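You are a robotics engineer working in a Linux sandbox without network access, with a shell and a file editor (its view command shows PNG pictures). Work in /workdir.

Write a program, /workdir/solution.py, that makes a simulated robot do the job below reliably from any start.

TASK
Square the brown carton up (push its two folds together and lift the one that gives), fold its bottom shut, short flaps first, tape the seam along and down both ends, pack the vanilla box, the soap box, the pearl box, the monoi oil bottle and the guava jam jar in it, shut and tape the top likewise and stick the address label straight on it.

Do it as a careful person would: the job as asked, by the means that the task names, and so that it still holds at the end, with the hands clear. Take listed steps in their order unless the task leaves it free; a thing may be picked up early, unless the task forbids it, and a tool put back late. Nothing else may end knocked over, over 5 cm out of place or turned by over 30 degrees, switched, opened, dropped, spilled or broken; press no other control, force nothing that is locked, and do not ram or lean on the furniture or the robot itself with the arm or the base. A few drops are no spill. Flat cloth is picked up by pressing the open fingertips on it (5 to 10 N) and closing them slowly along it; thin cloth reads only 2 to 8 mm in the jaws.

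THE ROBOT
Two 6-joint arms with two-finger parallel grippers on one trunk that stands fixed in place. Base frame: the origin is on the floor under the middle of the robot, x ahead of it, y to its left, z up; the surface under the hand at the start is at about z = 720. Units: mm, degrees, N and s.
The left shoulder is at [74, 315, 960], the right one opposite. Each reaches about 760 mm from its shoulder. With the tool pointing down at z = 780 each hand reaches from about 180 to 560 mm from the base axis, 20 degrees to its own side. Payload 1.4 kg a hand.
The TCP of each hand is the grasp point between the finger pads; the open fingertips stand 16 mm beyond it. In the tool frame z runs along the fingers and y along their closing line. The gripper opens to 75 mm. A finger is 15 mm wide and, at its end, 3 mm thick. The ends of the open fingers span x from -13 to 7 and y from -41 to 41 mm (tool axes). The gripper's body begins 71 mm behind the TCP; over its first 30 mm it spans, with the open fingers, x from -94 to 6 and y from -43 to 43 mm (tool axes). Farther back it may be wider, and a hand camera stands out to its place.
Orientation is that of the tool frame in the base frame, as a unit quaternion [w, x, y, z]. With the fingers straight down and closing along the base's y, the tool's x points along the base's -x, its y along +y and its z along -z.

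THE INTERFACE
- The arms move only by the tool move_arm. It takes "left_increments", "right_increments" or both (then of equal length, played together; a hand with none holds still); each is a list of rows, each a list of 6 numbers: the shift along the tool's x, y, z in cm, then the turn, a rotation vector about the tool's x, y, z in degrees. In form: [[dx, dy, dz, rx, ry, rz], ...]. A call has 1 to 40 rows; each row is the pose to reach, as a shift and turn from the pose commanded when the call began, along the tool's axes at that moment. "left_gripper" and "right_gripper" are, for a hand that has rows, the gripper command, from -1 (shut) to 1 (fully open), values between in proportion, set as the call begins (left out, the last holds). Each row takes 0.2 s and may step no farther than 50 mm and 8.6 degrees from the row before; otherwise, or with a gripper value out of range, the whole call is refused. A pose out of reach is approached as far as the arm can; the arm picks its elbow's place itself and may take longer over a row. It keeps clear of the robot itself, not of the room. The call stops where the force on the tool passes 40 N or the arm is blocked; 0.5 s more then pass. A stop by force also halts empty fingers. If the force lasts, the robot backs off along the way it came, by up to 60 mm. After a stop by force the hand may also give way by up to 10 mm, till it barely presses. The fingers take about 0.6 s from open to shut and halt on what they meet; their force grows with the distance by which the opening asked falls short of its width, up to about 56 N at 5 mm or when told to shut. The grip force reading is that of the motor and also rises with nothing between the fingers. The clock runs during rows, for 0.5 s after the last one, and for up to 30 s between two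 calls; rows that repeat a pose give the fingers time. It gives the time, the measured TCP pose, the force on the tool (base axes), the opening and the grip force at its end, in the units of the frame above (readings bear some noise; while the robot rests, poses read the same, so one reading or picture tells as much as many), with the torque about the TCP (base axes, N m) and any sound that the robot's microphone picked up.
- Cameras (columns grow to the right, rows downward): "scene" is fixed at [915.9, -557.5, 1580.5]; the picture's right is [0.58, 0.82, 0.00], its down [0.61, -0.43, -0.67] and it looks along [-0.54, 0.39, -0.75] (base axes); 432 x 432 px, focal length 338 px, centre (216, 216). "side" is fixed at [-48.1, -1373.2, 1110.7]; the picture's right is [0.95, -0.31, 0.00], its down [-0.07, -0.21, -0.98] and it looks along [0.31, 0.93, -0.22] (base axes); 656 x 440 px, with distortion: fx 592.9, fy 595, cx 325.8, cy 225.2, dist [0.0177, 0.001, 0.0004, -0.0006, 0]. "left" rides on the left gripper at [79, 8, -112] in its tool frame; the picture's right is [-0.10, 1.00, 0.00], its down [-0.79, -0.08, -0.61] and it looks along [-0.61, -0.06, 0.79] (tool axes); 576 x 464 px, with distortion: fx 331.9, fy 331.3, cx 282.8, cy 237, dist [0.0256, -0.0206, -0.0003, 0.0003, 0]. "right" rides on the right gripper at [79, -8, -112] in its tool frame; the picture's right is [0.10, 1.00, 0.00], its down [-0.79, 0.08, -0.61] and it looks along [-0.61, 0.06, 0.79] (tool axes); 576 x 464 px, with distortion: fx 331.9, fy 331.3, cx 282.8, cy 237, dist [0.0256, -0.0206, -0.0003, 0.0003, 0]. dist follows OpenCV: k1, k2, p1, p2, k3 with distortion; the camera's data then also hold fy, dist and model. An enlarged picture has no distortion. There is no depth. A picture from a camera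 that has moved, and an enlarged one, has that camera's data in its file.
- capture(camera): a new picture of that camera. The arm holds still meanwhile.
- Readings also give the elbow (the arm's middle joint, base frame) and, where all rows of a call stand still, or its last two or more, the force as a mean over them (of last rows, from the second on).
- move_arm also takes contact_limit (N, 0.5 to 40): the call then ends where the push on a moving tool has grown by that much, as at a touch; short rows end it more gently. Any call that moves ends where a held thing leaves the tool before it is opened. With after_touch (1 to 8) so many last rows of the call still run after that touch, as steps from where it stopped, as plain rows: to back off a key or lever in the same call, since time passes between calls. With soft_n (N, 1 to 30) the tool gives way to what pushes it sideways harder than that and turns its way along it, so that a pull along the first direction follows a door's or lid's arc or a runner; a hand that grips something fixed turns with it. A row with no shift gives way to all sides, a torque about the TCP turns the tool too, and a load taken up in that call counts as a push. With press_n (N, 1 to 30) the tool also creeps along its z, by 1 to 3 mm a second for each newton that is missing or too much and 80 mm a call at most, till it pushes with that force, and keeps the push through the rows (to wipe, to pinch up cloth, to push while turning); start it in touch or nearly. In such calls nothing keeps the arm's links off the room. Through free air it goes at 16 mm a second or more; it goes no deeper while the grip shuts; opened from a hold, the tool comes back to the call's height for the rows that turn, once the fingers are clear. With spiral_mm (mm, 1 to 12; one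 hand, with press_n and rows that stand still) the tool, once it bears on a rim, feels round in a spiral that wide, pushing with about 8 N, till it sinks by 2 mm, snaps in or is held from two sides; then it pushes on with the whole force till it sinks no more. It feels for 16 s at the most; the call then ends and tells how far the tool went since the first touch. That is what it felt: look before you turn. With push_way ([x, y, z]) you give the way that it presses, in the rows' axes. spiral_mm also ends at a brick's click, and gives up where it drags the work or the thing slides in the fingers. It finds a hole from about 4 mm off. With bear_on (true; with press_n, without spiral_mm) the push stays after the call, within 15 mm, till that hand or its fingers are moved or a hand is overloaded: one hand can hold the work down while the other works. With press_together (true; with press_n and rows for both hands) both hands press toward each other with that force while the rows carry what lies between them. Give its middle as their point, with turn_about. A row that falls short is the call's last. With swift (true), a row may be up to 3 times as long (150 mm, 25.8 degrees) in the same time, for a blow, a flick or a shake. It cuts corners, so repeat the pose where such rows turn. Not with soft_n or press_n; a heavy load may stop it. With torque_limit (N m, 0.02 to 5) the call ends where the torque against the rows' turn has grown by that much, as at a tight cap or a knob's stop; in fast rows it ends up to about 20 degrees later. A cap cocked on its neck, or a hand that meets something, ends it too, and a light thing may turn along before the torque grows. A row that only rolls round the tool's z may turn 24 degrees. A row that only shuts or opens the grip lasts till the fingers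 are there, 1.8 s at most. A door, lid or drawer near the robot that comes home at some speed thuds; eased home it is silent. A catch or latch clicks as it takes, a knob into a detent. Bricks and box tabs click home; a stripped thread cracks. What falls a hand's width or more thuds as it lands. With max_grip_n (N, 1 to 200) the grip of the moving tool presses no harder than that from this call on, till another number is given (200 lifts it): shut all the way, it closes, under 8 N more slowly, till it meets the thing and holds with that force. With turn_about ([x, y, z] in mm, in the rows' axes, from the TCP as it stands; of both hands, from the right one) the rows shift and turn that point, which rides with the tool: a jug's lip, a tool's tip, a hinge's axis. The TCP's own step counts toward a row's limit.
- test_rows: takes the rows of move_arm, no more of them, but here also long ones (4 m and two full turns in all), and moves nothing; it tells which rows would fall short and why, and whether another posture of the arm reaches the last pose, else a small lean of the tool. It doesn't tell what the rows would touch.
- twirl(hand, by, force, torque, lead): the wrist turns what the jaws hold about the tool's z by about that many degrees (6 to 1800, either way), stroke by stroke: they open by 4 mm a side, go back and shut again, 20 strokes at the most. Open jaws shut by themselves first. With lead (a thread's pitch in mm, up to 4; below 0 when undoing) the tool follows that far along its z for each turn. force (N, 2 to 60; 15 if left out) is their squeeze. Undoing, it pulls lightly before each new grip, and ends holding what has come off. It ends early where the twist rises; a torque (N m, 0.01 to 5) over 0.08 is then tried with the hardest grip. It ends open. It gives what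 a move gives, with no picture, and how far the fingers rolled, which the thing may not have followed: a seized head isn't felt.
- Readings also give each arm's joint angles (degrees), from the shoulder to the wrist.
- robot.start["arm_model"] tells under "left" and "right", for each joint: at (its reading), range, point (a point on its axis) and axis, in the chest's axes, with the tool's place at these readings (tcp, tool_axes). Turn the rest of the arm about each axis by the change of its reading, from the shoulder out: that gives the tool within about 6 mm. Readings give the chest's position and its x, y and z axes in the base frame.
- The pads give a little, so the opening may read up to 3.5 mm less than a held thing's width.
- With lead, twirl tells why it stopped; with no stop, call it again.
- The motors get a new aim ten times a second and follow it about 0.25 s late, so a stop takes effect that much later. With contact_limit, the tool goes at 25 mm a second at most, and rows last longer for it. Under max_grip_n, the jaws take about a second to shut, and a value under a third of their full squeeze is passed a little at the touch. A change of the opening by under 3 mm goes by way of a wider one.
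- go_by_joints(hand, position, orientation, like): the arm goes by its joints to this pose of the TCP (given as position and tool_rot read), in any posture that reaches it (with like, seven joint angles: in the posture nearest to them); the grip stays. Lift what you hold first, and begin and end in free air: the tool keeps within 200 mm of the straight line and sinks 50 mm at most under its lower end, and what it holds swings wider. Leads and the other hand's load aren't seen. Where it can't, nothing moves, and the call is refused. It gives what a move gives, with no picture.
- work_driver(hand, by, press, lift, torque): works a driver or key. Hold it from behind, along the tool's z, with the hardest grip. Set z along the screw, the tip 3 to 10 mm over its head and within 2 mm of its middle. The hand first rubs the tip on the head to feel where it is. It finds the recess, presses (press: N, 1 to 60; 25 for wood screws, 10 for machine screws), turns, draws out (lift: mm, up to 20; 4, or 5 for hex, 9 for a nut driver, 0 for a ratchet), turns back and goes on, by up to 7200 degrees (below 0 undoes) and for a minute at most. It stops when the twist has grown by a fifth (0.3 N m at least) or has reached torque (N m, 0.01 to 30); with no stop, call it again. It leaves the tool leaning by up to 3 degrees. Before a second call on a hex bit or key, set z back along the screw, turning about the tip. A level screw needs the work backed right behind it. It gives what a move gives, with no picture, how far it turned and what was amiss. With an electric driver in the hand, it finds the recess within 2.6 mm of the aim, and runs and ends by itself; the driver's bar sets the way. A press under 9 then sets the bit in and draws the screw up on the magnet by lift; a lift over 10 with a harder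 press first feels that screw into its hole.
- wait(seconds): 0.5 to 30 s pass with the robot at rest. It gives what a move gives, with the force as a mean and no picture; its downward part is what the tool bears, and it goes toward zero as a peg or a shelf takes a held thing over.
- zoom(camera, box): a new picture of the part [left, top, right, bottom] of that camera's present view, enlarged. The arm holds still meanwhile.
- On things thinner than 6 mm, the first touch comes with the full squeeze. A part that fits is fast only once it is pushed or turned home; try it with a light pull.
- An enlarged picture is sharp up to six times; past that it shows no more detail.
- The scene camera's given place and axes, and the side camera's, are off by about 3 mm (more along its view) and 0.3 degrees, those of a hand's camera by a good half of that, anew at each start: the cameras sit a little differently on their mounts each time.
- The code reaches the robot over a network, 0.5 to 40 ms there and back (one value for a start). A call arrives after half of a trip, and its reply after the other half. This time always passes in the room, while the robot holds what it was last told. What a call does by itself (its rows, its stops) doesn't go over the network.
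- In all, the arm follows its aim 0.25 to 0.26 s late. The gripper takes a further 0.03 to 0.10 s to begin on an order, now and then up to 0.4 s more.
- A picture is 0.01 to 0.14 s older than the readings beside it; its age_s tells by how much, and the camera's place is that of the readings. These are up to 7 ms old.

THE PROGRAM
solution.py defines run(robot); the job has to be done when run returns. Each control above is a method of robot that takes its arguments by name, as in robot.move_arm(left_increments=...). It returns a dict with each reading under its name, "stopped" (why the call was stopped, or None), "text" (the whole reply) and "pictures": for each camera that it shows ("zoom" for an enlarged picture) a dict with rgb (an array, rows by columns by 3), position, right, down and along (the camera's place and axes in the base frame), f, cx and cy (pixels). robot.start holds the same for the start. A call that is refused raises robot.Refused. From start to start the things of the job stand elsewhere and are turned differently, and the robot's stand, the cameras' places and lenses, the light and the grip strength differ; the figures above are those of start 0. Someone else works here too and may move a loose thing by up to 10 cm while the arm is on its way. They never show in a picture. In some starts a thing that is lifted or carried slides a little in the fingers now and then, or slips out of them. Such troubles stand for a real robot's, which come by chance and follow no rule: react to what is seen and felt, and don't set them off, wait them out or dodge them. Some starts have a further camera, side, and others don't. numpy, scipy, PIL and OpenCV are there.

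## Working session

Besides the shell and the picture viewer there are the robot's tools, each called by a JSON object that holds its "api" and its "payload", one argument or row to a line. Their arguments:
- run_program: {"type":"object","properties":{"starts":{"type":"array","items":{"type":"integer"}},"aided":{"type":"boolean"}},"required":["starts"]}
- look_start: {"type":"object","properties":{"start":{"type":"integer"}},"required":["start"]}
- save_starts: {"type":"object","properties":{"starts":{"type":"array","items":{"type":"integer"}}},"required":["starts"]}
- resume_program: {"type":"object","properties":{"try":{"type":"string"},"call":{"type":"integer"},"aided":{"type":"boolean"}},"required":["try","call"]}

Start 0 reads:
clock: 0.0
left_position: [210.7, 514.5, 1009.6]
left_tool_rot: [-0.006, -0.002, 1.0, 0.007]
left_wrist_force: [0.5, -0.1, 0.7]
left_moment: [0.0, -0.02, 0.02]
left_gripper_width: 75.2
left_finger_force: 0.1
left_joint angles: [-47.2, 4.1, 0.0, 93.8, 82.1, 91.1, -46.9]
left_elbow: [83.7, 328.9, 1225.0]
right_position: [269.6, -55.5, 972.0]
right_tool_rot: [0.009, -0.002, 1.0, 0.001]
right_wrist_force: [-0.5, -0.2, 0.3]
right_moment: [0.02, -0.02, 0.02]
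right_gripper_width: 74.8
right_finger_force: 0.1
right_joint angles: [44.3, 16.9, 0.0, 86.8, 75.5, 90.7, 44.0]
right_elbow: [129.0, -231.6, 1213.5]
chest position: [-0.0, -0.1, 959.9]
chest axes: [[1.0, 0.0, 0.0], [0.0, 1.0, 0.0], [0.0, 0.0, 1.0]]
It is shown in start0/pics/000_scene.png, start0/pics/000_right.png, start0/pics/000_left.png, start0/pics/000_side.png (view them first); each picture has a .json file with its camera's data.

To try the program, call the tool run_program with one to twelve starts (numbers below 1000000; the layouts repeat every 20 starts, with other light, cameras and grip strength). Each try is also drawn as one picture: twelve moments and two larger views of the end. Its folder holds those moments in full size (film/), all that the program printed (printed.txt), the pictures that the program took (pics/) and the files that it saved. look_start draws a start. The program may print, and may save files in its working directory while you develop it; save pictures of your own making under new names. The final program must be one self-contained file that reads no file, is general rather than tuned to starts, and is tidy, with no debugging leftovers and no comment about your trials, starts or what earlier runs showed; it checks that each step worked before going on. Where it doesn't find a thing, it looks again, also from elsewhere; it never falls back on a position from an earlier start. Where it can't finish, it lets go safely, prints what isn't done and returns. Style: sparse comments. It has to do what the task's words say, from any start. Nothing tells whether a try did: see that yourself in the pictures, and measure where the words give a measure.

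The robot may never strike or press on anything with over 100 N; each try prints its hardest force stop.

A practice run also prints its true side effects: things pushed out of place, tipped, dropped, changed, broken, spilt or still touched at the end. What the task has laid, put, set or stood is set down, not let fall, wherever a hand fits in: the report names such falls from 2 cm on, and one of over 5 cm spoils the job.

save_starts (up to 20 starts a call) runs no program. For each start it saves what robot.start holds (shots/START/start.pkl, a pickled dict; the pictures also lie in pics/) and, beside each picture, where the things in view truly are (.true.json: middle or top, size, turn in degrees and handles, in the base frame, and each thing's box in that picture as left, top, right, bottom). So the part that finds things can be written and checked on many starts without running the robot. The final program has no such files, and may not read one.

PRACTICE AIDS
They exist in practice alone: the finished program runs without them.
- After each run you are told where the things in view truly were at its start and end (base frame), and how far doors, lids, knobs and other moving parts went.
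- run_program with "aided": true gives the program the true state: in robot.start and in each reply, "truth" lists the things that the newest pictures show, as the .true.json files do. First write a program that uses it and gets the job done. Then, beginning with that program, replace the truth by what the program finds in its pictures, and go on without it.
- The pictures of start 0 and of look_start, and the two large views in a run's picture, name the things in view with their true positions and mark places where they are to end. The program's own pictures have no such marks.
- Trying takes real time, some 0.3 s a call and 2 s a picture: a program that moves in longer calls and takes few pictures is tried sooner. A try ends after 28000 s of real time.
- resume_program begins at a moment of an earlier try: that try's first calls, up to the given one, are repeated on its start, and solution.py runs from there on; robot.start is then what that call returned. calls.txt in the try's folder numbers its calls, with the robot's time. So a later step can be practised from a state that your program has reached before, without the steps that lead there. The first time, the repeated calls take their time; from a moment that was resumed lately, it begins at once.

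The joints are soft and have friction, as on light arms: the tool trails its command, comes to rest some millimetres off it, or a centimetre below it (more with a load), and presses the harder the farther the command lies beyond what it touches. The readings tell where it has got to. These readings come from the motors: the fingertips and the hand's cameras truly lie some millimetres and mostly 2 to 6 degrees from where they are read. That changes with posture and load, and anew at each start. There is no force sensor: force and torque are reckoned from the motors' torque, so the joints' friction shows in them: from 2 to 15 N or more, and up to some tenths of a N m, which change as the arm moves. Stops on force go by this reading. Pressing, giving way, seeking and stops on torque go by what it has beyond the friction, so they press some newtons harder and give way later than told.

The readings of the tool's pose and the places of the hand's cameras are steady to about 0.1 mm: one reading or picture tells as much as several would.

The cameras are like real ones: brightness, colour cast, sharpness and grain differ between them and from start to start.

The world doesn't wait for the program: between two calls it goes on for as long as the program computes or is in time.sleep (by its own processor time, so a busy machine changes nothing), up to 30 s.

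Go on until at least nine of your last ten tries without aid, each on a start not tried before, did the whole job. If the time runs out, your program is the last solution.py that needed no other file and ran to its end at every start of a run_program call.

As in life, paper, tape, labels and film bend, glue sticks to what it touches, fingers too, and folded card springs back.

```bash
cd /workdir; ls -laR . | head -50; nproc; free -g; python3 --version
```

```text
.:
total 16
drwxr-xr-x  4 agent agent 4096 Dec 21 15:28 .
drwxr-xr-x 22 root  root  4096 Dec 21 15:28 ..
drwxr-xr-x  2 agent agent 4096 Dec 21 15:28 pics
drwxr-xr-x  3 agent agent 4096 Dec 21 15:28 start0

./pics:
total 8
drwxr-xr-x 2 agent agent 4096 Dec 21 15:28 .
drwxr-xr-x 4 agent agent 4096 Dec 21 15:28 ..

./start0:
total 12
drwxr-xr-x 3 agent agent 4096 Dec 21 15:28 .
drwxr-xr-x 4 agent agent 4096 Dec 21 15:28 ..
drwxr-xr-x 2 agent agent 4096 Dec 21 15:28 pics

./start0/pics:
total 1436
drwxr-xr-x 2 agent agent   4096 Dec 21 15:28 .
drwxr-xr-x 3 agent agent   4096 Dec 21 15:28 ..
-rw-r--r-- 1 agent agent    274 Jan  1  1970 000_left.json
-rw-r--r-- 1 agent agent 325963 Jan  1  1970 000_left.png
-rw-r--r-- 1 agent agent    275 Jan  1  1970 000_right.json
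-rw-r--r-- 1 agent agent 323105 Jan  1  1970 000_right.png
-rw-r--r-- 1 agent agent    195 Jan  1  1970 000_scene.json
-rw-r--r-- 1 agent agent 337086 Jan  1  1970 000_scene.png
-rw-r--r-- 1 agent agent    275 Jan  1  1970 000_side.json
-rw-r--r-- 1 agent agent 453609 Jan  1  1970 000_side.png
2
               total        used        free      shared  buff/cache   available
Mem:               3           0           3           0           0           3
Swap:              0           0           0
Python 3.13.15
```

View /workdir/start0/pics/000_scene.png

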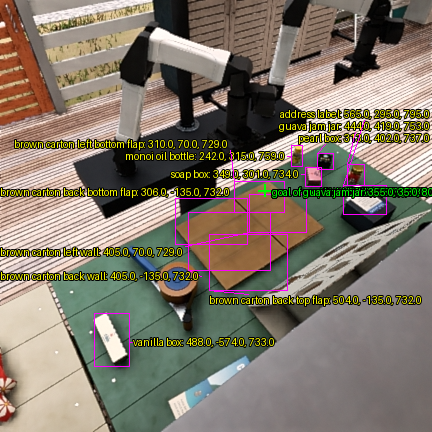

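View /workdir/start0/pics/000_side.png

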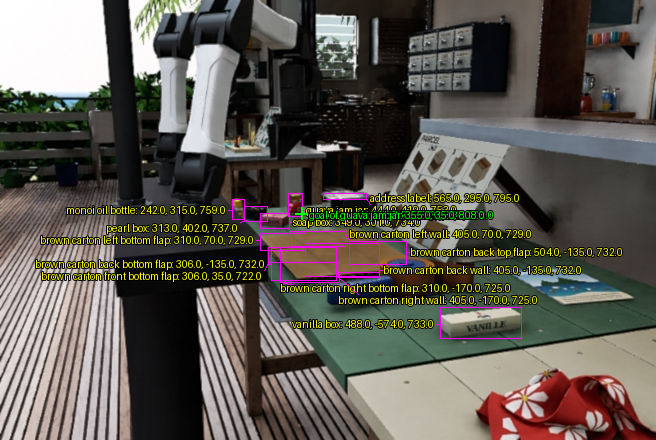

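View /workdir/start0/pics/000_left.png

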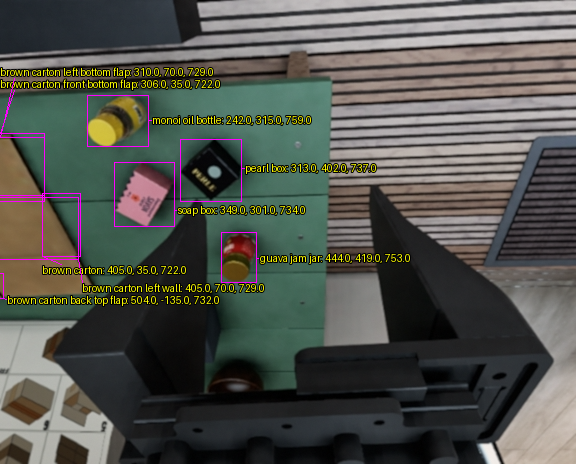

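View /workdir/start0/pics/000_right.png

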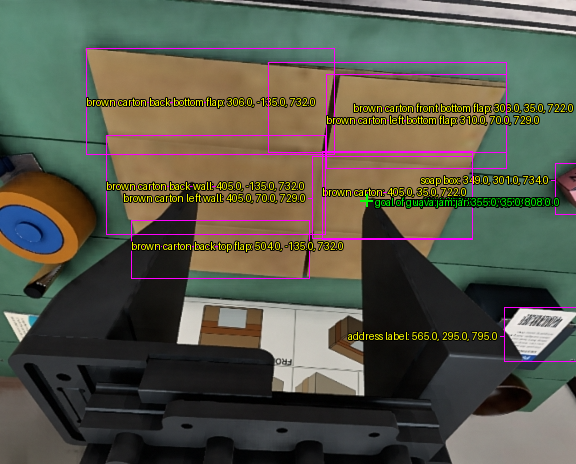

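{"api": "save_starts", "payload": {
  "starts": [0,1,2,3,4,5,6,7,8,9,10,11,12,13,14,15,16,17,18,19]
}}

```text
shots/0: start.pkl, pics/000_scene.true.json, pics/000_right.true.json, pics/000_left.true.json, pics/000_side.true.json
shots/1: start.pkl, pics/000_scene.true.json, pics/000_right.true.json, pics/000_left.true.json, pics/000_side.true.json
shots/2: start.pkl, pics/000_scene.true.json, pics/000_right.true.json, pics/000_left.true.json, pics/000_side.true.json
shots/3: start.pkl, pics/000_scene.true.json, pics/000_right.true.json, pics/000_left.true.json, pics/000_side.true.json
shots/4: start.pkl, pics/000_scene.true.json, pics/000_right.true.json, pics/000_left.true.json, pics/000_side.true.json
shots/5: start.pkl, pics/000_scene.true.json, pics/000_right.true.json, pics/000_left.true.json, pics/000_side.true.json
shots/6: start.pkl, pics/000_scene.true.json, pics/000_right.true.json, pics/000_left.true.json, pics/000_side.true.json
shots/7: start.pkl, pics/000_scene.true.json, pics/000_right.true.json, pics/000_left.true.json, pics/000_side.true.json
shots/8: start.pkl, pics/000_scene.true.json, pics/000_right.true.json, pics/000_left.true.json, pics/000_side.true.json
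shots/9: start.pkl, pics/000_scene.true.json, pics/000_right.true.json, pics/000_left.true.json, pics/000_side.true.json
shots/10: start.pkl, pics/000_scene.true.json, pics/000_right.true.json, pics/000_left.true.json, pics/000_side.true.json
shots/11: start.pkl, pics/000_scene.true.json, pics/000_right.true.json, pics/000_left.true.json, pics/000_side.true.json
shots/12: start.pkl, pics/000_scene.true.json, pics/000_right.true.json, pics/000_left.true.json, pics/000_side.true.json
shots/13: start.pkl, pics/000_scene.true.json, pics/000_right.true.json, pics/000_left.true.json, pics/000_side.true.json
shots/14: start.pkl, pics/000_scene.true.json, pics/000_right.true.json, pics/000_left.true.json, pics/000_side.true.json
shots/15: start.pkl, pics/000_scene.true.json, pics/000_right.true.json, pics/000_left.true.json, pics/000_side.true.json
shots/16: start.pkl, pics/000_scene.true.json, pics/000_right.true.json, pics/000_left.true.json, pics/000_side.true.json
shots/17: start.pkl, pics/000_scene.true.json, pics/000_right.true.json, pics/000_left.true.json, pics/000_side.true.json
shots/18: start.pkl, pics/000_scene.true.json, pics/000_right.true.json, pics/000_left.true.json, pics/000_side.true.json
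shots/19: start.pkl, pics/000_scene.true.json, pics/000_right.true.json, pics/000_left.true.json, pics/000_side.true.json
```

```bash
cd /workdir; cat start0/pics/*.json; ls -R shots | head -40; pip list 2>/dev/null
```

```text
{"position": [131.6, 521.0, 1123.0], "right": [0.0953, 0.9953, 0.012], "down": [0.7947, -0.0833, 0.6013], "along": [0.5995, -0.0478, -0.799], "f": 331.9, "cx": 282.8, "cy": 237.0, "fy": 331.3, "dist": [0.0256, -0.0206, -0.0003, 0.0003, 0], "model": "radial", "age_s": 0.038}{"position": [189.0, -64.1, 1082.4], "right": [-0.0999, 0.995, -0.0005], "down": [0.7757, 0.0781, 0.6263], "along": [0.6231, 0.0621, -0.7796], "f": 331.9, "cx": 282.8, "cy": 237.0, "fy": 331.3, "dist": [0.0256, -0.0206, -0.0003, 0.0003, 0], "model": "radial", "age_s": 0.028}{"position": [915.9, -557.5, 1580.5], "right": [0.5787, 0.8155, 0.0], "down": [0.608, -0.4315, -0.6665], "along": [-0.5435, 0.3857, -0.7455], "f": 338.1, "cx": 216.0, "cy": 216.0, "age_s": 0.024}{"position": [-48.1, -1373.2, 1110.7], "right": [0.9493, -0.3144, 0.0], "down": [-0.0696, -0.2102, -0.9752], "along": [0.3066, 0.9257, -0.2215], "f": 592.9, "cx": 325.8, "cy": 225.2, "fy": 595.0, "dist": [0.0177, 0.001, 0.0004, -0.0006, 0], "model": "radial", "age_s": 0.035}shots:
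0
1
10
11
12
13
14
15
16
17
18
19
2
3
4
5
6
7
8
9

shots/0:
pics
start.pkl

shots/0/pics:
000_left.json
000_left.png
000_left.true.json
000_right.json
000_right.png
000_right.true.json
000_scene.json
000_scene.png
000_scene.true.json
000_side.json
000_side.png
000_side.true.json
```

```bash
cd /workdir; python3 - <<'E'
import json,pickle
for c in ['scene','right','left','side']:
    d=json.load(open(f'shots/0/pics/000_{c}.true.json'))
    print(c, type(d))
    for t in (d if isinstance(d,list) else d.items()): print('  ',t)
s=pickle.load(open('shots/0/start.pkl','rb'))
for k,v in s.items():
    if k=='pictures': print(k,{a:list(b.keys()) for a,b in v.items()})
    else: print(k,v)
E
python3 -c "import numpy,scipy,cv2,PIL;print(numpy.__version__,scipy.__version__,cv2.__version__,PIL.__version__)"; python3 -c "import matplotlib" ; python3 -c "import mujoco"; which gcc g++
```

```text
scene <class 'dict'>
   ('time_s', 0.0)
   ('things', [{'name': 'brown carton', 'centre': [405.0, 35.0, 722.0], 'size': [240.0, 111.0, 4.0], 'yaw': -90.0, 'tilt': 0, 'foot_top_z': [720.0, 723.0]}, {'name': 'vanilla box', 'centre': [488.0, -574.0, 733.0], 'size': [130.0, 36.0, 26.0], 'yaw': 179.0, 'tilt': 0, 'foot_top_z': [720.0, 746.0], 'box': [94, 313, 129, 366]}, {'name': 'brown carton inside', 'top': [355.0, 35.0, 808.0], 'size': [228.0, 158.0], 'yaw': -90.0}, {'name': 'soap box', 'centre': [349.0, 301.0, 734.0], 'size': [72.0, 46.0, 28.0], 'yaw': -39.0, 'tilt': 0, 'foot_top_z': [720.0, 748.0], 'box': [305, 167, 321, 186]}, {'name': 'pearl box', 'centre': [313.0, 402.0, 737.0], 'size': [52.0, 52.0, 35.0], 'yaw': 36.0, 'tilt': 0, 'foot_top_z': [720.0, 755.0], 'box': [317, 153, 333, 169]}, {'name': 'monoi oil bottle', 'centre': [242.0, 315.0, 759.0], 'size': [36.0, 36.0, 78.0], 'yaw': 64.0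, 'tilt': 0, 'foot_top_z': [720.0, 798.0], 'box': [291, 145, 302, 166]}, {'name': 'guava jam jar', 'centre': [444.0, 419.0, 753.0], 'size': [46.0, 46.0, 66.0], 'yaw': -56.0, 'tilt': 0, 'foot_top_z': [720.0, 786.0], 'box': [347, 164, 364, 185]}, {'name': 'address label', 'centre': [565.0, 295.0, 795.0], 'size': [76.0, 114.0, 0.0], 'yaw': -90.0, 'tilt': 0, 'foot_top_z': [794.0, 796.0], 'box': [343, 185, 386, 214]}, {'name': 'brown carton back bottom flap', 'centre': [306.0, -135.0, 732.0], 'handles': [[271.0, -174.0, 732.0]], 'moves': 'turns', 'axis': [0.0, -1.0, 0.0], 'pivot': [349.0, -135.0, 732.0], 'now': 0.0, 'shut_open': [90.0, 0.0], 'box': [175, 198, 247, 244]}, {'name': 'brown carton front bottom flap', 'centre': [306.0, 35.0, 722.0], 'handles': [[271.0, 74.0, 722.0]], 'moves': 'turns', 'axis': [0.0, 1.0, 0.0], 'pivot': [349.0, 35.0, 722.0], 'now': 0.0, 'shut_open': [90.0, 0.0]}, {'name': 'brown carton right bottom flap', 'centre': [310.0, -170.0, 725.0], 'handles': [[275.0, -143.0, 724.0]], 'moves': 'turns', 'axis': [0.0, 1.0, -0.03], 'pivot': [353.0, -170.0, 725.0], 'now': -0.0, 'shut_open': [90.0, 0.0]}, {'name': 'brown carton left bottom flap', 'centre': [310.0, 70.0, 729.0], 'handles': [[275.0, 43.0, 730.0]], 'moves': 'turns', 'axis': [0.0, -1.0, 0.03], 'pivot': [353.0, 70.0, 729.0], 'now': 0.0, 'shut_open': [90.0, 0.0], 'box': [234, 181, 284, 212]}, {'name': 'brown carton back wall', 'centre': [405.0, -135.0, 732.0], 'moves': 'turns', 'axis': [-1.0, 0.0, 0.0], 'pivot': [405.0, -255.0, 730.0], 'now': 178.0, 'shut_open': [90.0, 0.0], 'box': [188, 212, 270, 270]}, {'name': 'brown carton right wall', 'centre': [405.0, -170.0, 725.0], 'moves': 'turns', 'axis': [-1.0, 0.0, 0.0], 'pivot': [405.0, -85.0, 723.0], 'now': 2.0, 'shut_open': [90.0, 0.0]}, {'name': 'brown carton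 left wall', 'centre': [405.0, 70.0, 729.0], 'moves': 'turns', 'axis': [-1.0, 0.0, 0.0], 'pivot': [405.0, -15.0, 730.0], 'now': 2.0, 'shut_open': [90.0, 0.0], 'box': [249, 194, 306, 232]}, {'name': 'brown carton back top flap', 'centre': [504.0, -135.0, 732.0], 'handles': [[539.0, -135.0, 732.0]], 'moves': 'turns', 'axis': [0.0, 1.0, 0.0], 'pivot': [461.0, -135.0, 732.0], 'now': 0.0, 'shut_open': [90.0, 0.0], 'box': [209, 234, 287, 290]}])
right <class 'dict'>
   ('time_s', 0.0)
   ('things', [{'name': 'brown carton', 'centre': [405.0, 35.0, 722.0], 'size': [240.0, 111.0, 4.0], 'yaw': -90.0, 'tilt': 0, 'foot_top_z': [720.0, 723.0], 'box': [322, 151, 472, 239]}, {'name': 'vanilla box', 'centre': [488.0, -574.0, 733.0], 'size': [130.0, 36.0, 26.0], 'yaw': 179.0, 'tilt': 0, 'foot_top_z': [720.0, 746.0]}, {'name': 'brown carton inside', 'top': [355.0, 35.0, 808.0], 'size': [228.0, 158.0], 'yaw': -90.0}, {'name': 'soap box', 'centre': [349.0, 301.0, 734.0], 'size': [72.0, 46.0, 28.0], 'yaw': -39.0, 'tilt': 0, 'foot_top_z': [720.0, 748.0], 'box': [555, 163, 582, 214]}, {'name': 'pearl box', 'centre': [313.0, 402.0, 737.0], 'size': [52.0, 52.0, 35.0], 'yaw': 36.0, 'tilt': 0, 'foot_top_z': [720.0, 755.0]}, {'name': 'monoi oil bottle', 'centre': [242.0, 315.0, 759.0], 'size': [36.0, 36.0, 78.0], 'yaw': 64.0, 'tilt': 0, 'foot_top_z': [720.0, 798.0]}, {'name': 'guava jam jar', 'centre': [444.0, 419.0, 753.0], 'size': [46.0, 46.0, 66.0], 'yaw': -56.0, 'tilt': 0, 'foot_top_z': [720.0, 786.0]}, {'name': 'address label', 'centre': [565.0, 295.0, 795.0], 'size': [76.0, 114.0, 0.0], 'yaw': -90.0, 'tilt': 0, 'foot_top_z': [794.0, 796.0], 'box': [504, 307, 578, 361]}, {'name': 'brown carton back bottom flap', 'centre': [306.0, -135.0, 732.0], 'handles': [[271.0, -174.0, 732.0]], 'moves': 'turns',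 'axis': [0.0, -1.0, 0.0], 'pivot': [349.0, -135.0, 732.0], 'now': 0.0, 'shut_open': [90.0, 0.0], 'box': [86, 48, 334, 154]}, {'name': 'brown carton front bottom flap', 'centre': [306.0, 35.0, 722.0], 'handles': [[271.0, 74.0, 722.0]], 'moves': 'turns', 'axis': [0.0, 1.0, 0.0], 'pivot': [349.0, 35.0, 722.0], 'now': 0.0, 'shut_open': [90.0, 0.0], 'box': [268, 62, 506, 152]}, {'name': 'brown carton right bottom flap', 'centre': [310.0, -170.0, 725.0], 'handles': [[275.0, -143.0, 724.0]], 'moves': 'turns', 'axis': [0.0, 1.0, -0.03], 'pivot': [353.0, -170.0, 725.0], 'now': -0.0, 'shut_open': [90.0, 0.0]}, {'name': 'brown carton left bottom flap', 'centre': [310.0, 70.0, 729.0], 'handles': [[275.0, 43.0, 730.0]], 'moves': 'turns', 'axis': [0.0, -1.0, 0.03], 'pivot': [353.0, 70.0, 729.0], 'now': 0.0, 'shut_open': [90.0, 0.0], 'box': [326, 74, 506, 168]}, {'name': 'brown carton back wall', 'centre': [405.0, -135.0, 732.0], 'moves': 'turns', 'axis': [-1.0, 0.0, 0.0], 'pivot': [405.0, -255.0, 730.0], 'now': 178.0, 'shut_open': [90.0, 0.0], 'box': [106, 135, 325, 234]}, {'name': 'brown carton right wall', 'centre': [405.0, -170.0, 725.0], 'moves': 'turns', 'axis': [-1.0, 0.0, 0.0], 'pivot': [405.0, -85.0, 723.0], 'now': 2.0, 'shut_open': [90.0, 0.0]}, {'name': 'brown carton left wall', 'centre': [405.0, 70.0, 729.0], 'moves': 'turns', 'axis': [-1.0, 0.0, 0.0], 'pivot': [405.0, -15.0, 730.0], 'now': 2.0, 'shut_open': [90.0, 0.0], 'box': [312, 156, 472, 238]}, {'name': 'brown carton back top flap', 'centre': [504.0, -135.0, 732.0], 'handles': [[539.0, -135.0, 732.0]], 'moves': 'turns', 'axis': [0.0, 1.0, 0.0], 'pivot': [461.0, -135.0, 732.0], 'now': 0.0, 'shut_open': [90.0, 0.0], 'box': [131, 220, 309, 278]}])
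left <class 'dict'>
   ('time_s', 0.0)
   ('things', [{'name': 'brown carton', 'centre': [405.0, 35.0, 722.0], 'size': [240.0, 111.0, 4.0], 'yaw': -90.0, 'tilt': 0, 'foot_top_z': [720.0, 723.0], 'box': [42, 193, 80, 256]}, {'name': 'vanilla box', 'centre': [488.0, -574.0, 733.0], 'size': [130.0, 36.0, 26.0], 'yaw': 179.0, 'tilt': 0, 'foot_top_z': [720.0, 746.0]}, {'name': 'brown carton inside', 'top': [355.0, 35.0, 808.0], 'size': [228.0, 158.0], 'yaw': -90.0}, {'name': 'soap box', 'centre': [349.0, 301.0, 734.0], 'size': [72.0, 46.0, 28.0], 'yaw': -39.0, 'tilt': 0, 'foot_top_z': [720.0, 748.0], 'box': [114, 162, 174, 226]}, {'name': 'pearl box', 'centre': [313.0, 402.0, 737.0], 'size': [52.0, 52.0, 35.0], 'yaw': 36.0, 'tilt': 0, 'foot_top_z': [720.0, 755.0], 'box': [180, 139, 241, 201]}, {'name': 'monoi oil bottle', 'centre': [242.0, 315.0, 759.0], 'size': [36.0, 36.0, 78.0], 'yaw': 64.0, 'tilt': 0, 'foot_top_z': [720.0, 798.0], 'box': [87, 95, 148, 146]}, {'name': 'guava jam jar', 'centre': [444.0, 419.0, 753.0], 'size': [46.0, 46.0, 66.0], 'yaw': -56.0, 'tilt': 0, 'foot_top_z': [720.0, 786.0], 'box': [221, 232, 256, 282]}, {'name': 'address label', 'centre': [565.0, 295.0, 795.0], 'size': [76.0, 114.0, 0.0], 'yaw': -90.0, 'tilt': 0, 'foot_top_z': [794.0, 796.0]}, {'name': 'brown carton back bottom flap', 'centre': [306.0, -135.0, 732.0], 'handles': [[271.0, -174.0, 732.0]], 'moves': 'turns', 'axis': [0.0, -1.0, 0.0], 'pivot': [349.0, -135.0, 732.0], 'now': 0.0, 'shut_open': [90.0, 0.0]}, {'name': 'brown carton front bottom flap', 'centre': [306.0, 35.0, 722.0], 'handles': [[271.0, 74.0, 722.0]], 'moves': 'turns', 'axis': [0.0, 1.0, 0.0], 'pivot': [349.0, 35.0, 722.0], 'now': 0.0, 'shut_open': [90.0, 0.0], 'box': [-16, 133, 44, 195]}, {'name': 'brown carton right bottom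 flap', 'centre': [310.0, -170.0, 725.0], 'handles': [[275.0, -143.0, 724.0]], 'moves': 'turns', 'axis': [0.0, 1.0, -0.03], 'pivot': [353.0, -170.0, 725.0], 'now': -0.0, 'shut_open': [90.0, 0.0]}, {'name': 'brown carton left bottom flap', 'centre': [310.0, 70.0, 729.0], 'handles': [[275.0, 43.0, 730.0]], 'moves': 'turns', 'axis': [0.0, -1.0, 0.03], 'pivot': [353.0, 70.0, 729.0], 'now': 0.0, 'shut_open': [90.0, 0.0], 'box': [-16, 137, 44, 201]}, {'name': 'brown carton back wall', 'centre': [405.0, -135.0, 732.0], 'moves': 'turns', 'axis': [-1.0, 0.0, 0.0], 'pivot': [405.0, -255.0, 730.0], 'now': 178.0, 'shut_open': [90.0, 0.0]}, {'name': 'brown carton right wall', 'centre': [405.0, -170.0, 725.0], 'moves': 'turns', 'axis': [-1.0, 0.0, 0.0], 'pivot': [405.0, -85.0, 723.0], 'now': 2.0, 'shut_open': [90.0, 0.0]}, {'name': 'brown carton left wall', 'centre': [405.0, 70.0, 729.0], 'moves': 'turns', 'axis': [-1.0, 0.0, 0.0], 'pivot': [405.0, -15.0, 730.0], 'now': 2.0, 'shut_open': [90.0, 0.0], 'box': [-16, 197, 78, 259]}, {'name': 'brown carton back top flap', 'centre': [504.0, -135.0, 732.0], 'handles': [[539.0, -135.0, 732.0]], 'moves': 'turns', 'axis': [0.0, 1.0, 0.0], 'pivot': [461.0, -135.0, 732.0], 'now': 0.0, 'shut_open': [90.0, 0.0], 'box': [-16, 273, 3, 298]}])
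side <class 'dict'>
   ('time_s', 0.0)
   ('things', [{'name': 'brown carton', 'centre': [405.0, 35.0, 722.0], 'size': [240.0, 111.0, 4.0], 'yaw': -90.0, 'tilt': 0, 'foot_top_z': [720.0, 723.0]}, {'name': 'vanilla box', 'centre': [488.0, -574.0, 733.0], 'size': [130.0, 36.0, 26.0], 'yaw': 179.0, 'tilt': 0, 'foot_top_z': [720.0, 746.0], 'box': [440, 307, 521, 338]}, {'name': 'brown carton inside', 'top': [355.0, 35.0, 808.0], 'size': [228.0, 158.0], 'yaw': -90.0}, {'name': 'soap box', 'centre': [349.0, 301.0, 734.0], 'size': [72.0, 46.0, 28.0], 'yaw': -39.0, 'tilt': 0, 'foot_top_z': [720.0, 748.0], 'box': [260, 213, 289, 228]}, {'name': 'pearl box', 'centre': [313.0, 402.0, 737.0], 'size': [52.0, 52.0, 35.0], 'yaw': 36.0, 'tilt': 0, 'foot_top_z': [720.0, 755.0], 'box': [244, 206, 267, 221]}, {'name': 'monoi oil bottle', 'centre': [242.0, 315.0, 759.0], 'size': [36.0, 36.0, 78.0], 'yaw': 64.0, 'tilt': 0, 'foot_top_z': [720.0, 798.0], 'box': [232, 199, 244, 219]}, {'name': 'guava jam jar', 'centre': [444.0, 419.0, 753.0], 'size': [46.0, 46.0, 66.0], 'yaw': -56.0, 'tilt': 0, 'foot_top_z': [720.0, 786.0], 'box': [288, 193, 302, 216]}, {'name': 'address label', 'centre': [565.0, 295.0, 795.0], 'size': [76.0, 114.0, 0.0], 'yaw': -90.0, 'tilt': 0, 'foot_top_z': [794.0, 796.0], 'box': [323, 193, 366, 199]}, {'name': 'brown carton back bottom flap', 'centre': [306.0, -135.0, 732.0], 'handles': [[271.0, -174.0, 732.0]], 'moves': 'turns', 'axis': [0.0, -1.0, 0.0], 'pivot': [349.0, -135.0, 732.0], 'now': 0.0, 'shut_open': [90.0, 0.0], 'box': [271, 247, 336, 280]}, {'name': 'brown carton front bottom flap', 'centre': [306.0, 35.0, 722.0], 'handles': [[271.0, 74.0, 722.0]], 'moves': 'turns', 'axis': [0.0, 1.0, 0.0], 'pivot': [349.0, 35.0, 722.0], 'now': 0.0, 'shut_open': [90.0, 0.0], 'box':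 [268, 247, 280, 262]}, {'name': 'brown carton right bottom flap', 'centre': [310.0, -170.0, 725.0], 'handles': [[275.0, -143.0, 724.0]], 'moves': 'turns', 'axis': [0.0, 1.0, -0.03], 'pivot': [353.0, -170.0, 725.0], 'now': -0.0, 'shut_open': [90.0, 0.0], 'box': [280, 262, 339, 282]}, {'name': 'brown carton left bottom flap', 'centre': [310.0, 70.0, 729.0], 'handles': [[275.0, 43.0, 730.0]], 'moves': 'turns', 'axis': [0.0, -1.0, 0.03], 'pivot': [353.0, 70.0, 729.0], 'now': 0.0, 'shut_open': [90.0, 0.0], 'box': [260, 233, 305, 250]}, {'name': 'brown carton back wall', 'centre': [405.0, -135.0, 732.0], 'moves': 'turns', 'axis': [-1.0, 0.0, 0.0], 'pivot': [405.0, -255.0, 730.0], 'now': 178.0, 'shut_open': [90.0, 0.0], 'box': [305, 243, 379, 276]}, {'name': 'brown carton right wall', 'centre': [405.0, -170.0, 725.0], 'moves': 'turns', 'axis': [-1.0, 0.0, 0.0], 'pivot': [405.0, -85.0, 723.0], 'now': 2.0, 'shut_open': [90.0, 0.0], 'box': [338, 272, 379, 277]}, {'name': 'brown carton left wall', 'centre': [405.0, 70.0, 729.0], 'moves': 'turns', 'axis': [-1.0, 0.0, 0.0], 'pivot': [405.0, -15.0, 730.0], 'now': 2.0, 'shut_open': [90.0, 0.0], 'box': [289, 231, 345, 246]}, {'name': 'brown carton back top flap', 'centre': [504.0, -135.0, 732.0], 'handles': [[539.0, -135.0, 732.0]], 'moves': 'turns', 'axis': [0.0, 1.0, 0.0], 'pivot': [461.0, -135.0, 732.0], 'now': 0.0, 'shut_open': [90.0, 0.0], 'box': [349, 241, 406, 264]}])
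stopped None
text clock: 0.0
left_position: [210.7, 514.5, 1009.6]
left_tool_rot: [-0.006, -0.002, 1.0, 0.007]
left_wrist_force: [0.5, -0.1, 0.7]
left_moment: [0.0, -0.02, 0.02]
left_gripper_width: 75.2
left_finger_force: 0.1
left_joint angles: [-47.2, 4.1, 0.0, 93.8, 82.1, 91.1, -46.9]
left_elbow: [83.7, 328.9, 1225.0]
right_position: [269.6, -55.5, 972.0]
right_tool_rot: [0.009, -0.002, 1.0, 0.001]
right_wrist_force: [-0.5, -0.2, 0.3]
right_moment: [0.02, -0.02, 0.02]
right_gripper_width: 74.8
right_finger_force: 0.1
right_joint angles: [44.3, 16.9, 0.0, 86.8, 75.5, 90.7, 44.0]
right_elbow: [129.0, -231.6, 1213.5]
chest position: [-0.0, -0.1, 959.9]
chest axes: [[1.0, 0.0, 0.0], [0.0, 1.0, 0.0], [0.0, 0.0, 1.0]]
clock 0.0
left_position [210.7, 514.5, 1009.6]
left_tool_rot [-0.006, -0.002, 1.0, 0.007]
left_wrist_force [0.5, -0.1, 0.7]
left_moment [0.0, -0.02, 0.02]
left_gripper_width 75.2
left_finger_force 0.1
left_joint angles [-47.2, 4.1, 0.0, 93.8, 82.1, 91.1, -46.9]
left_elbow [83.7, 328.9, 1225.0]
right_position [269.6, -55.5, 972.0]
right_tool_rot [0.009, -0.002, 1.0, 0.001]
right_wrist_force [-0.5, -0.2, 0.3]
right_moment [0.02, -0.02, 0.02]
right_gripper_width 74.8
right_finger_force 0.1
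right_joint angles [44.3, 16.9, 0.0, 86.8, 75.5, 90.7, 44.0]
right_elbow [129.0, -231.6, 1213.5]
chest position [-0.0, -0.1, 959.9]
chest axes [[1.0, 0.0, 0.0], [0.0, 1.0, 0.0], [0.0, 0.0, 1.0]]
pictures {'scene': ['position', 'right', 'down', 'along', 'f', 'cx', 'cy', 'age_s', 'rgb'], 'right': ['position', 'right', 'down', 'along', 'f', 'cx', 'cy', 'fy', 'dist', 'model', 'age_s', 'rgb'], 'left': ['position', 'right', 'down', 'along', 'f', 'cx', 'cy', 'fy', 'dist', 'model', 'age_s', 'rgb'], 'side': ['position', 'right', 'down', 'along', 'f', 'cx', 'cy', 'fy', 'dist', 'model', 'age_s', 'rgb']}
arm_model {'left': {'at': [-47.18, 4.05, 0.0, 93.79, 82.08, 91.06, -46.94], 'range': [[-148.0, 173.0], [-88.0, 118.0], [0.0, 0.0], [2.0, 175.0], [-88.0, 88.0], [2.0, 178.0], [-118.0, 118.0]], 'point': [[60.0, 300.0, -40.9], [73.6, 314.7, 0.0], [73.6, 314.7, 0.0], [86.3, 328.3, 263.3], [256.8, 512.4, 289.3], [283.7, 541.4, 215.4], [256.4, 512.9, 180.1]], 'axis': [[0.0, 0.0, -1.0], [-0.7334, 0.6798, 0.0], [0.0, 0.0, 0.0], [-0.7334, 0.6798, 0.0], [-0.7334, 0.6798, 0.0], [0.6798, 0.7334, 0.0013], [0.0127, -0.0136, 0.9998]], 'slides': [False, False, False, False, False, False, False], 'tcp': [210.8, 514.5, 49.6], 'tool_axes': [[-0.9999, -0.0042, 0.0126], [-0.004, 0.9999, 0.0136], [-0.0127, 0.0136, -0.9998]]}, 'right': {'at': [44.25, 16.92, 0.0, 86.78, 75.51, 90.65, 44.01], 'range': [[-148.0, 173.0], [-88.0, 118.0], [0.0, 0.0], [2.0, 175.0], [-88.0, 88.0], [2.0, 178.0], [-118.0, 118.0]], 'point': [[60.0, -300.0, -40.9], [74.3, -286.0, 0.0], [74.3, -286.0, 0.0], [129.3, -232.4, 252.6], [310.0, -56.4, 252.9], [339.0, -28.1, 179.4], [311.4, -55.7, 143.6]], 'axis': [[0.0, 0.0, 1.0], [-0.6978, 0.7163, 0.0], [0.0, 0.0, 0.0], [-0.6978, 0.7163, 0.0], [-0.6978, 0.7163, 0.0], [-0.7162, -0.6977, -0.0139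], [0.018, 0.0015, -0.9998]], 'slides': [False, False, False, False, False, False, False], 'tcp': [269.8, -55.6, 11.8], 'tool_axes': [[-0.9998, -0.0042, -0.018], [-0.0042, 1.0, 0.0015], [0.018, 0.0015, -0.9998]]}}
2.3.5 1.16.1 4.12.0 12.3.0Traceback (most recent call last):
  File "<string>", line 1, in <module>
    import matplotlib
ModuleNotFoundError: No module named 'matplotlib'
which: no gcc in (/usr/local/sbin:/usr/local/bin:/usr/sbin:/usr/bin:/sbin:/bin)
which: no g++ in (/usr/local/sbin:/usr/local/bin:/usr/sbin:/usr/bin:/sbin:/bin)
```

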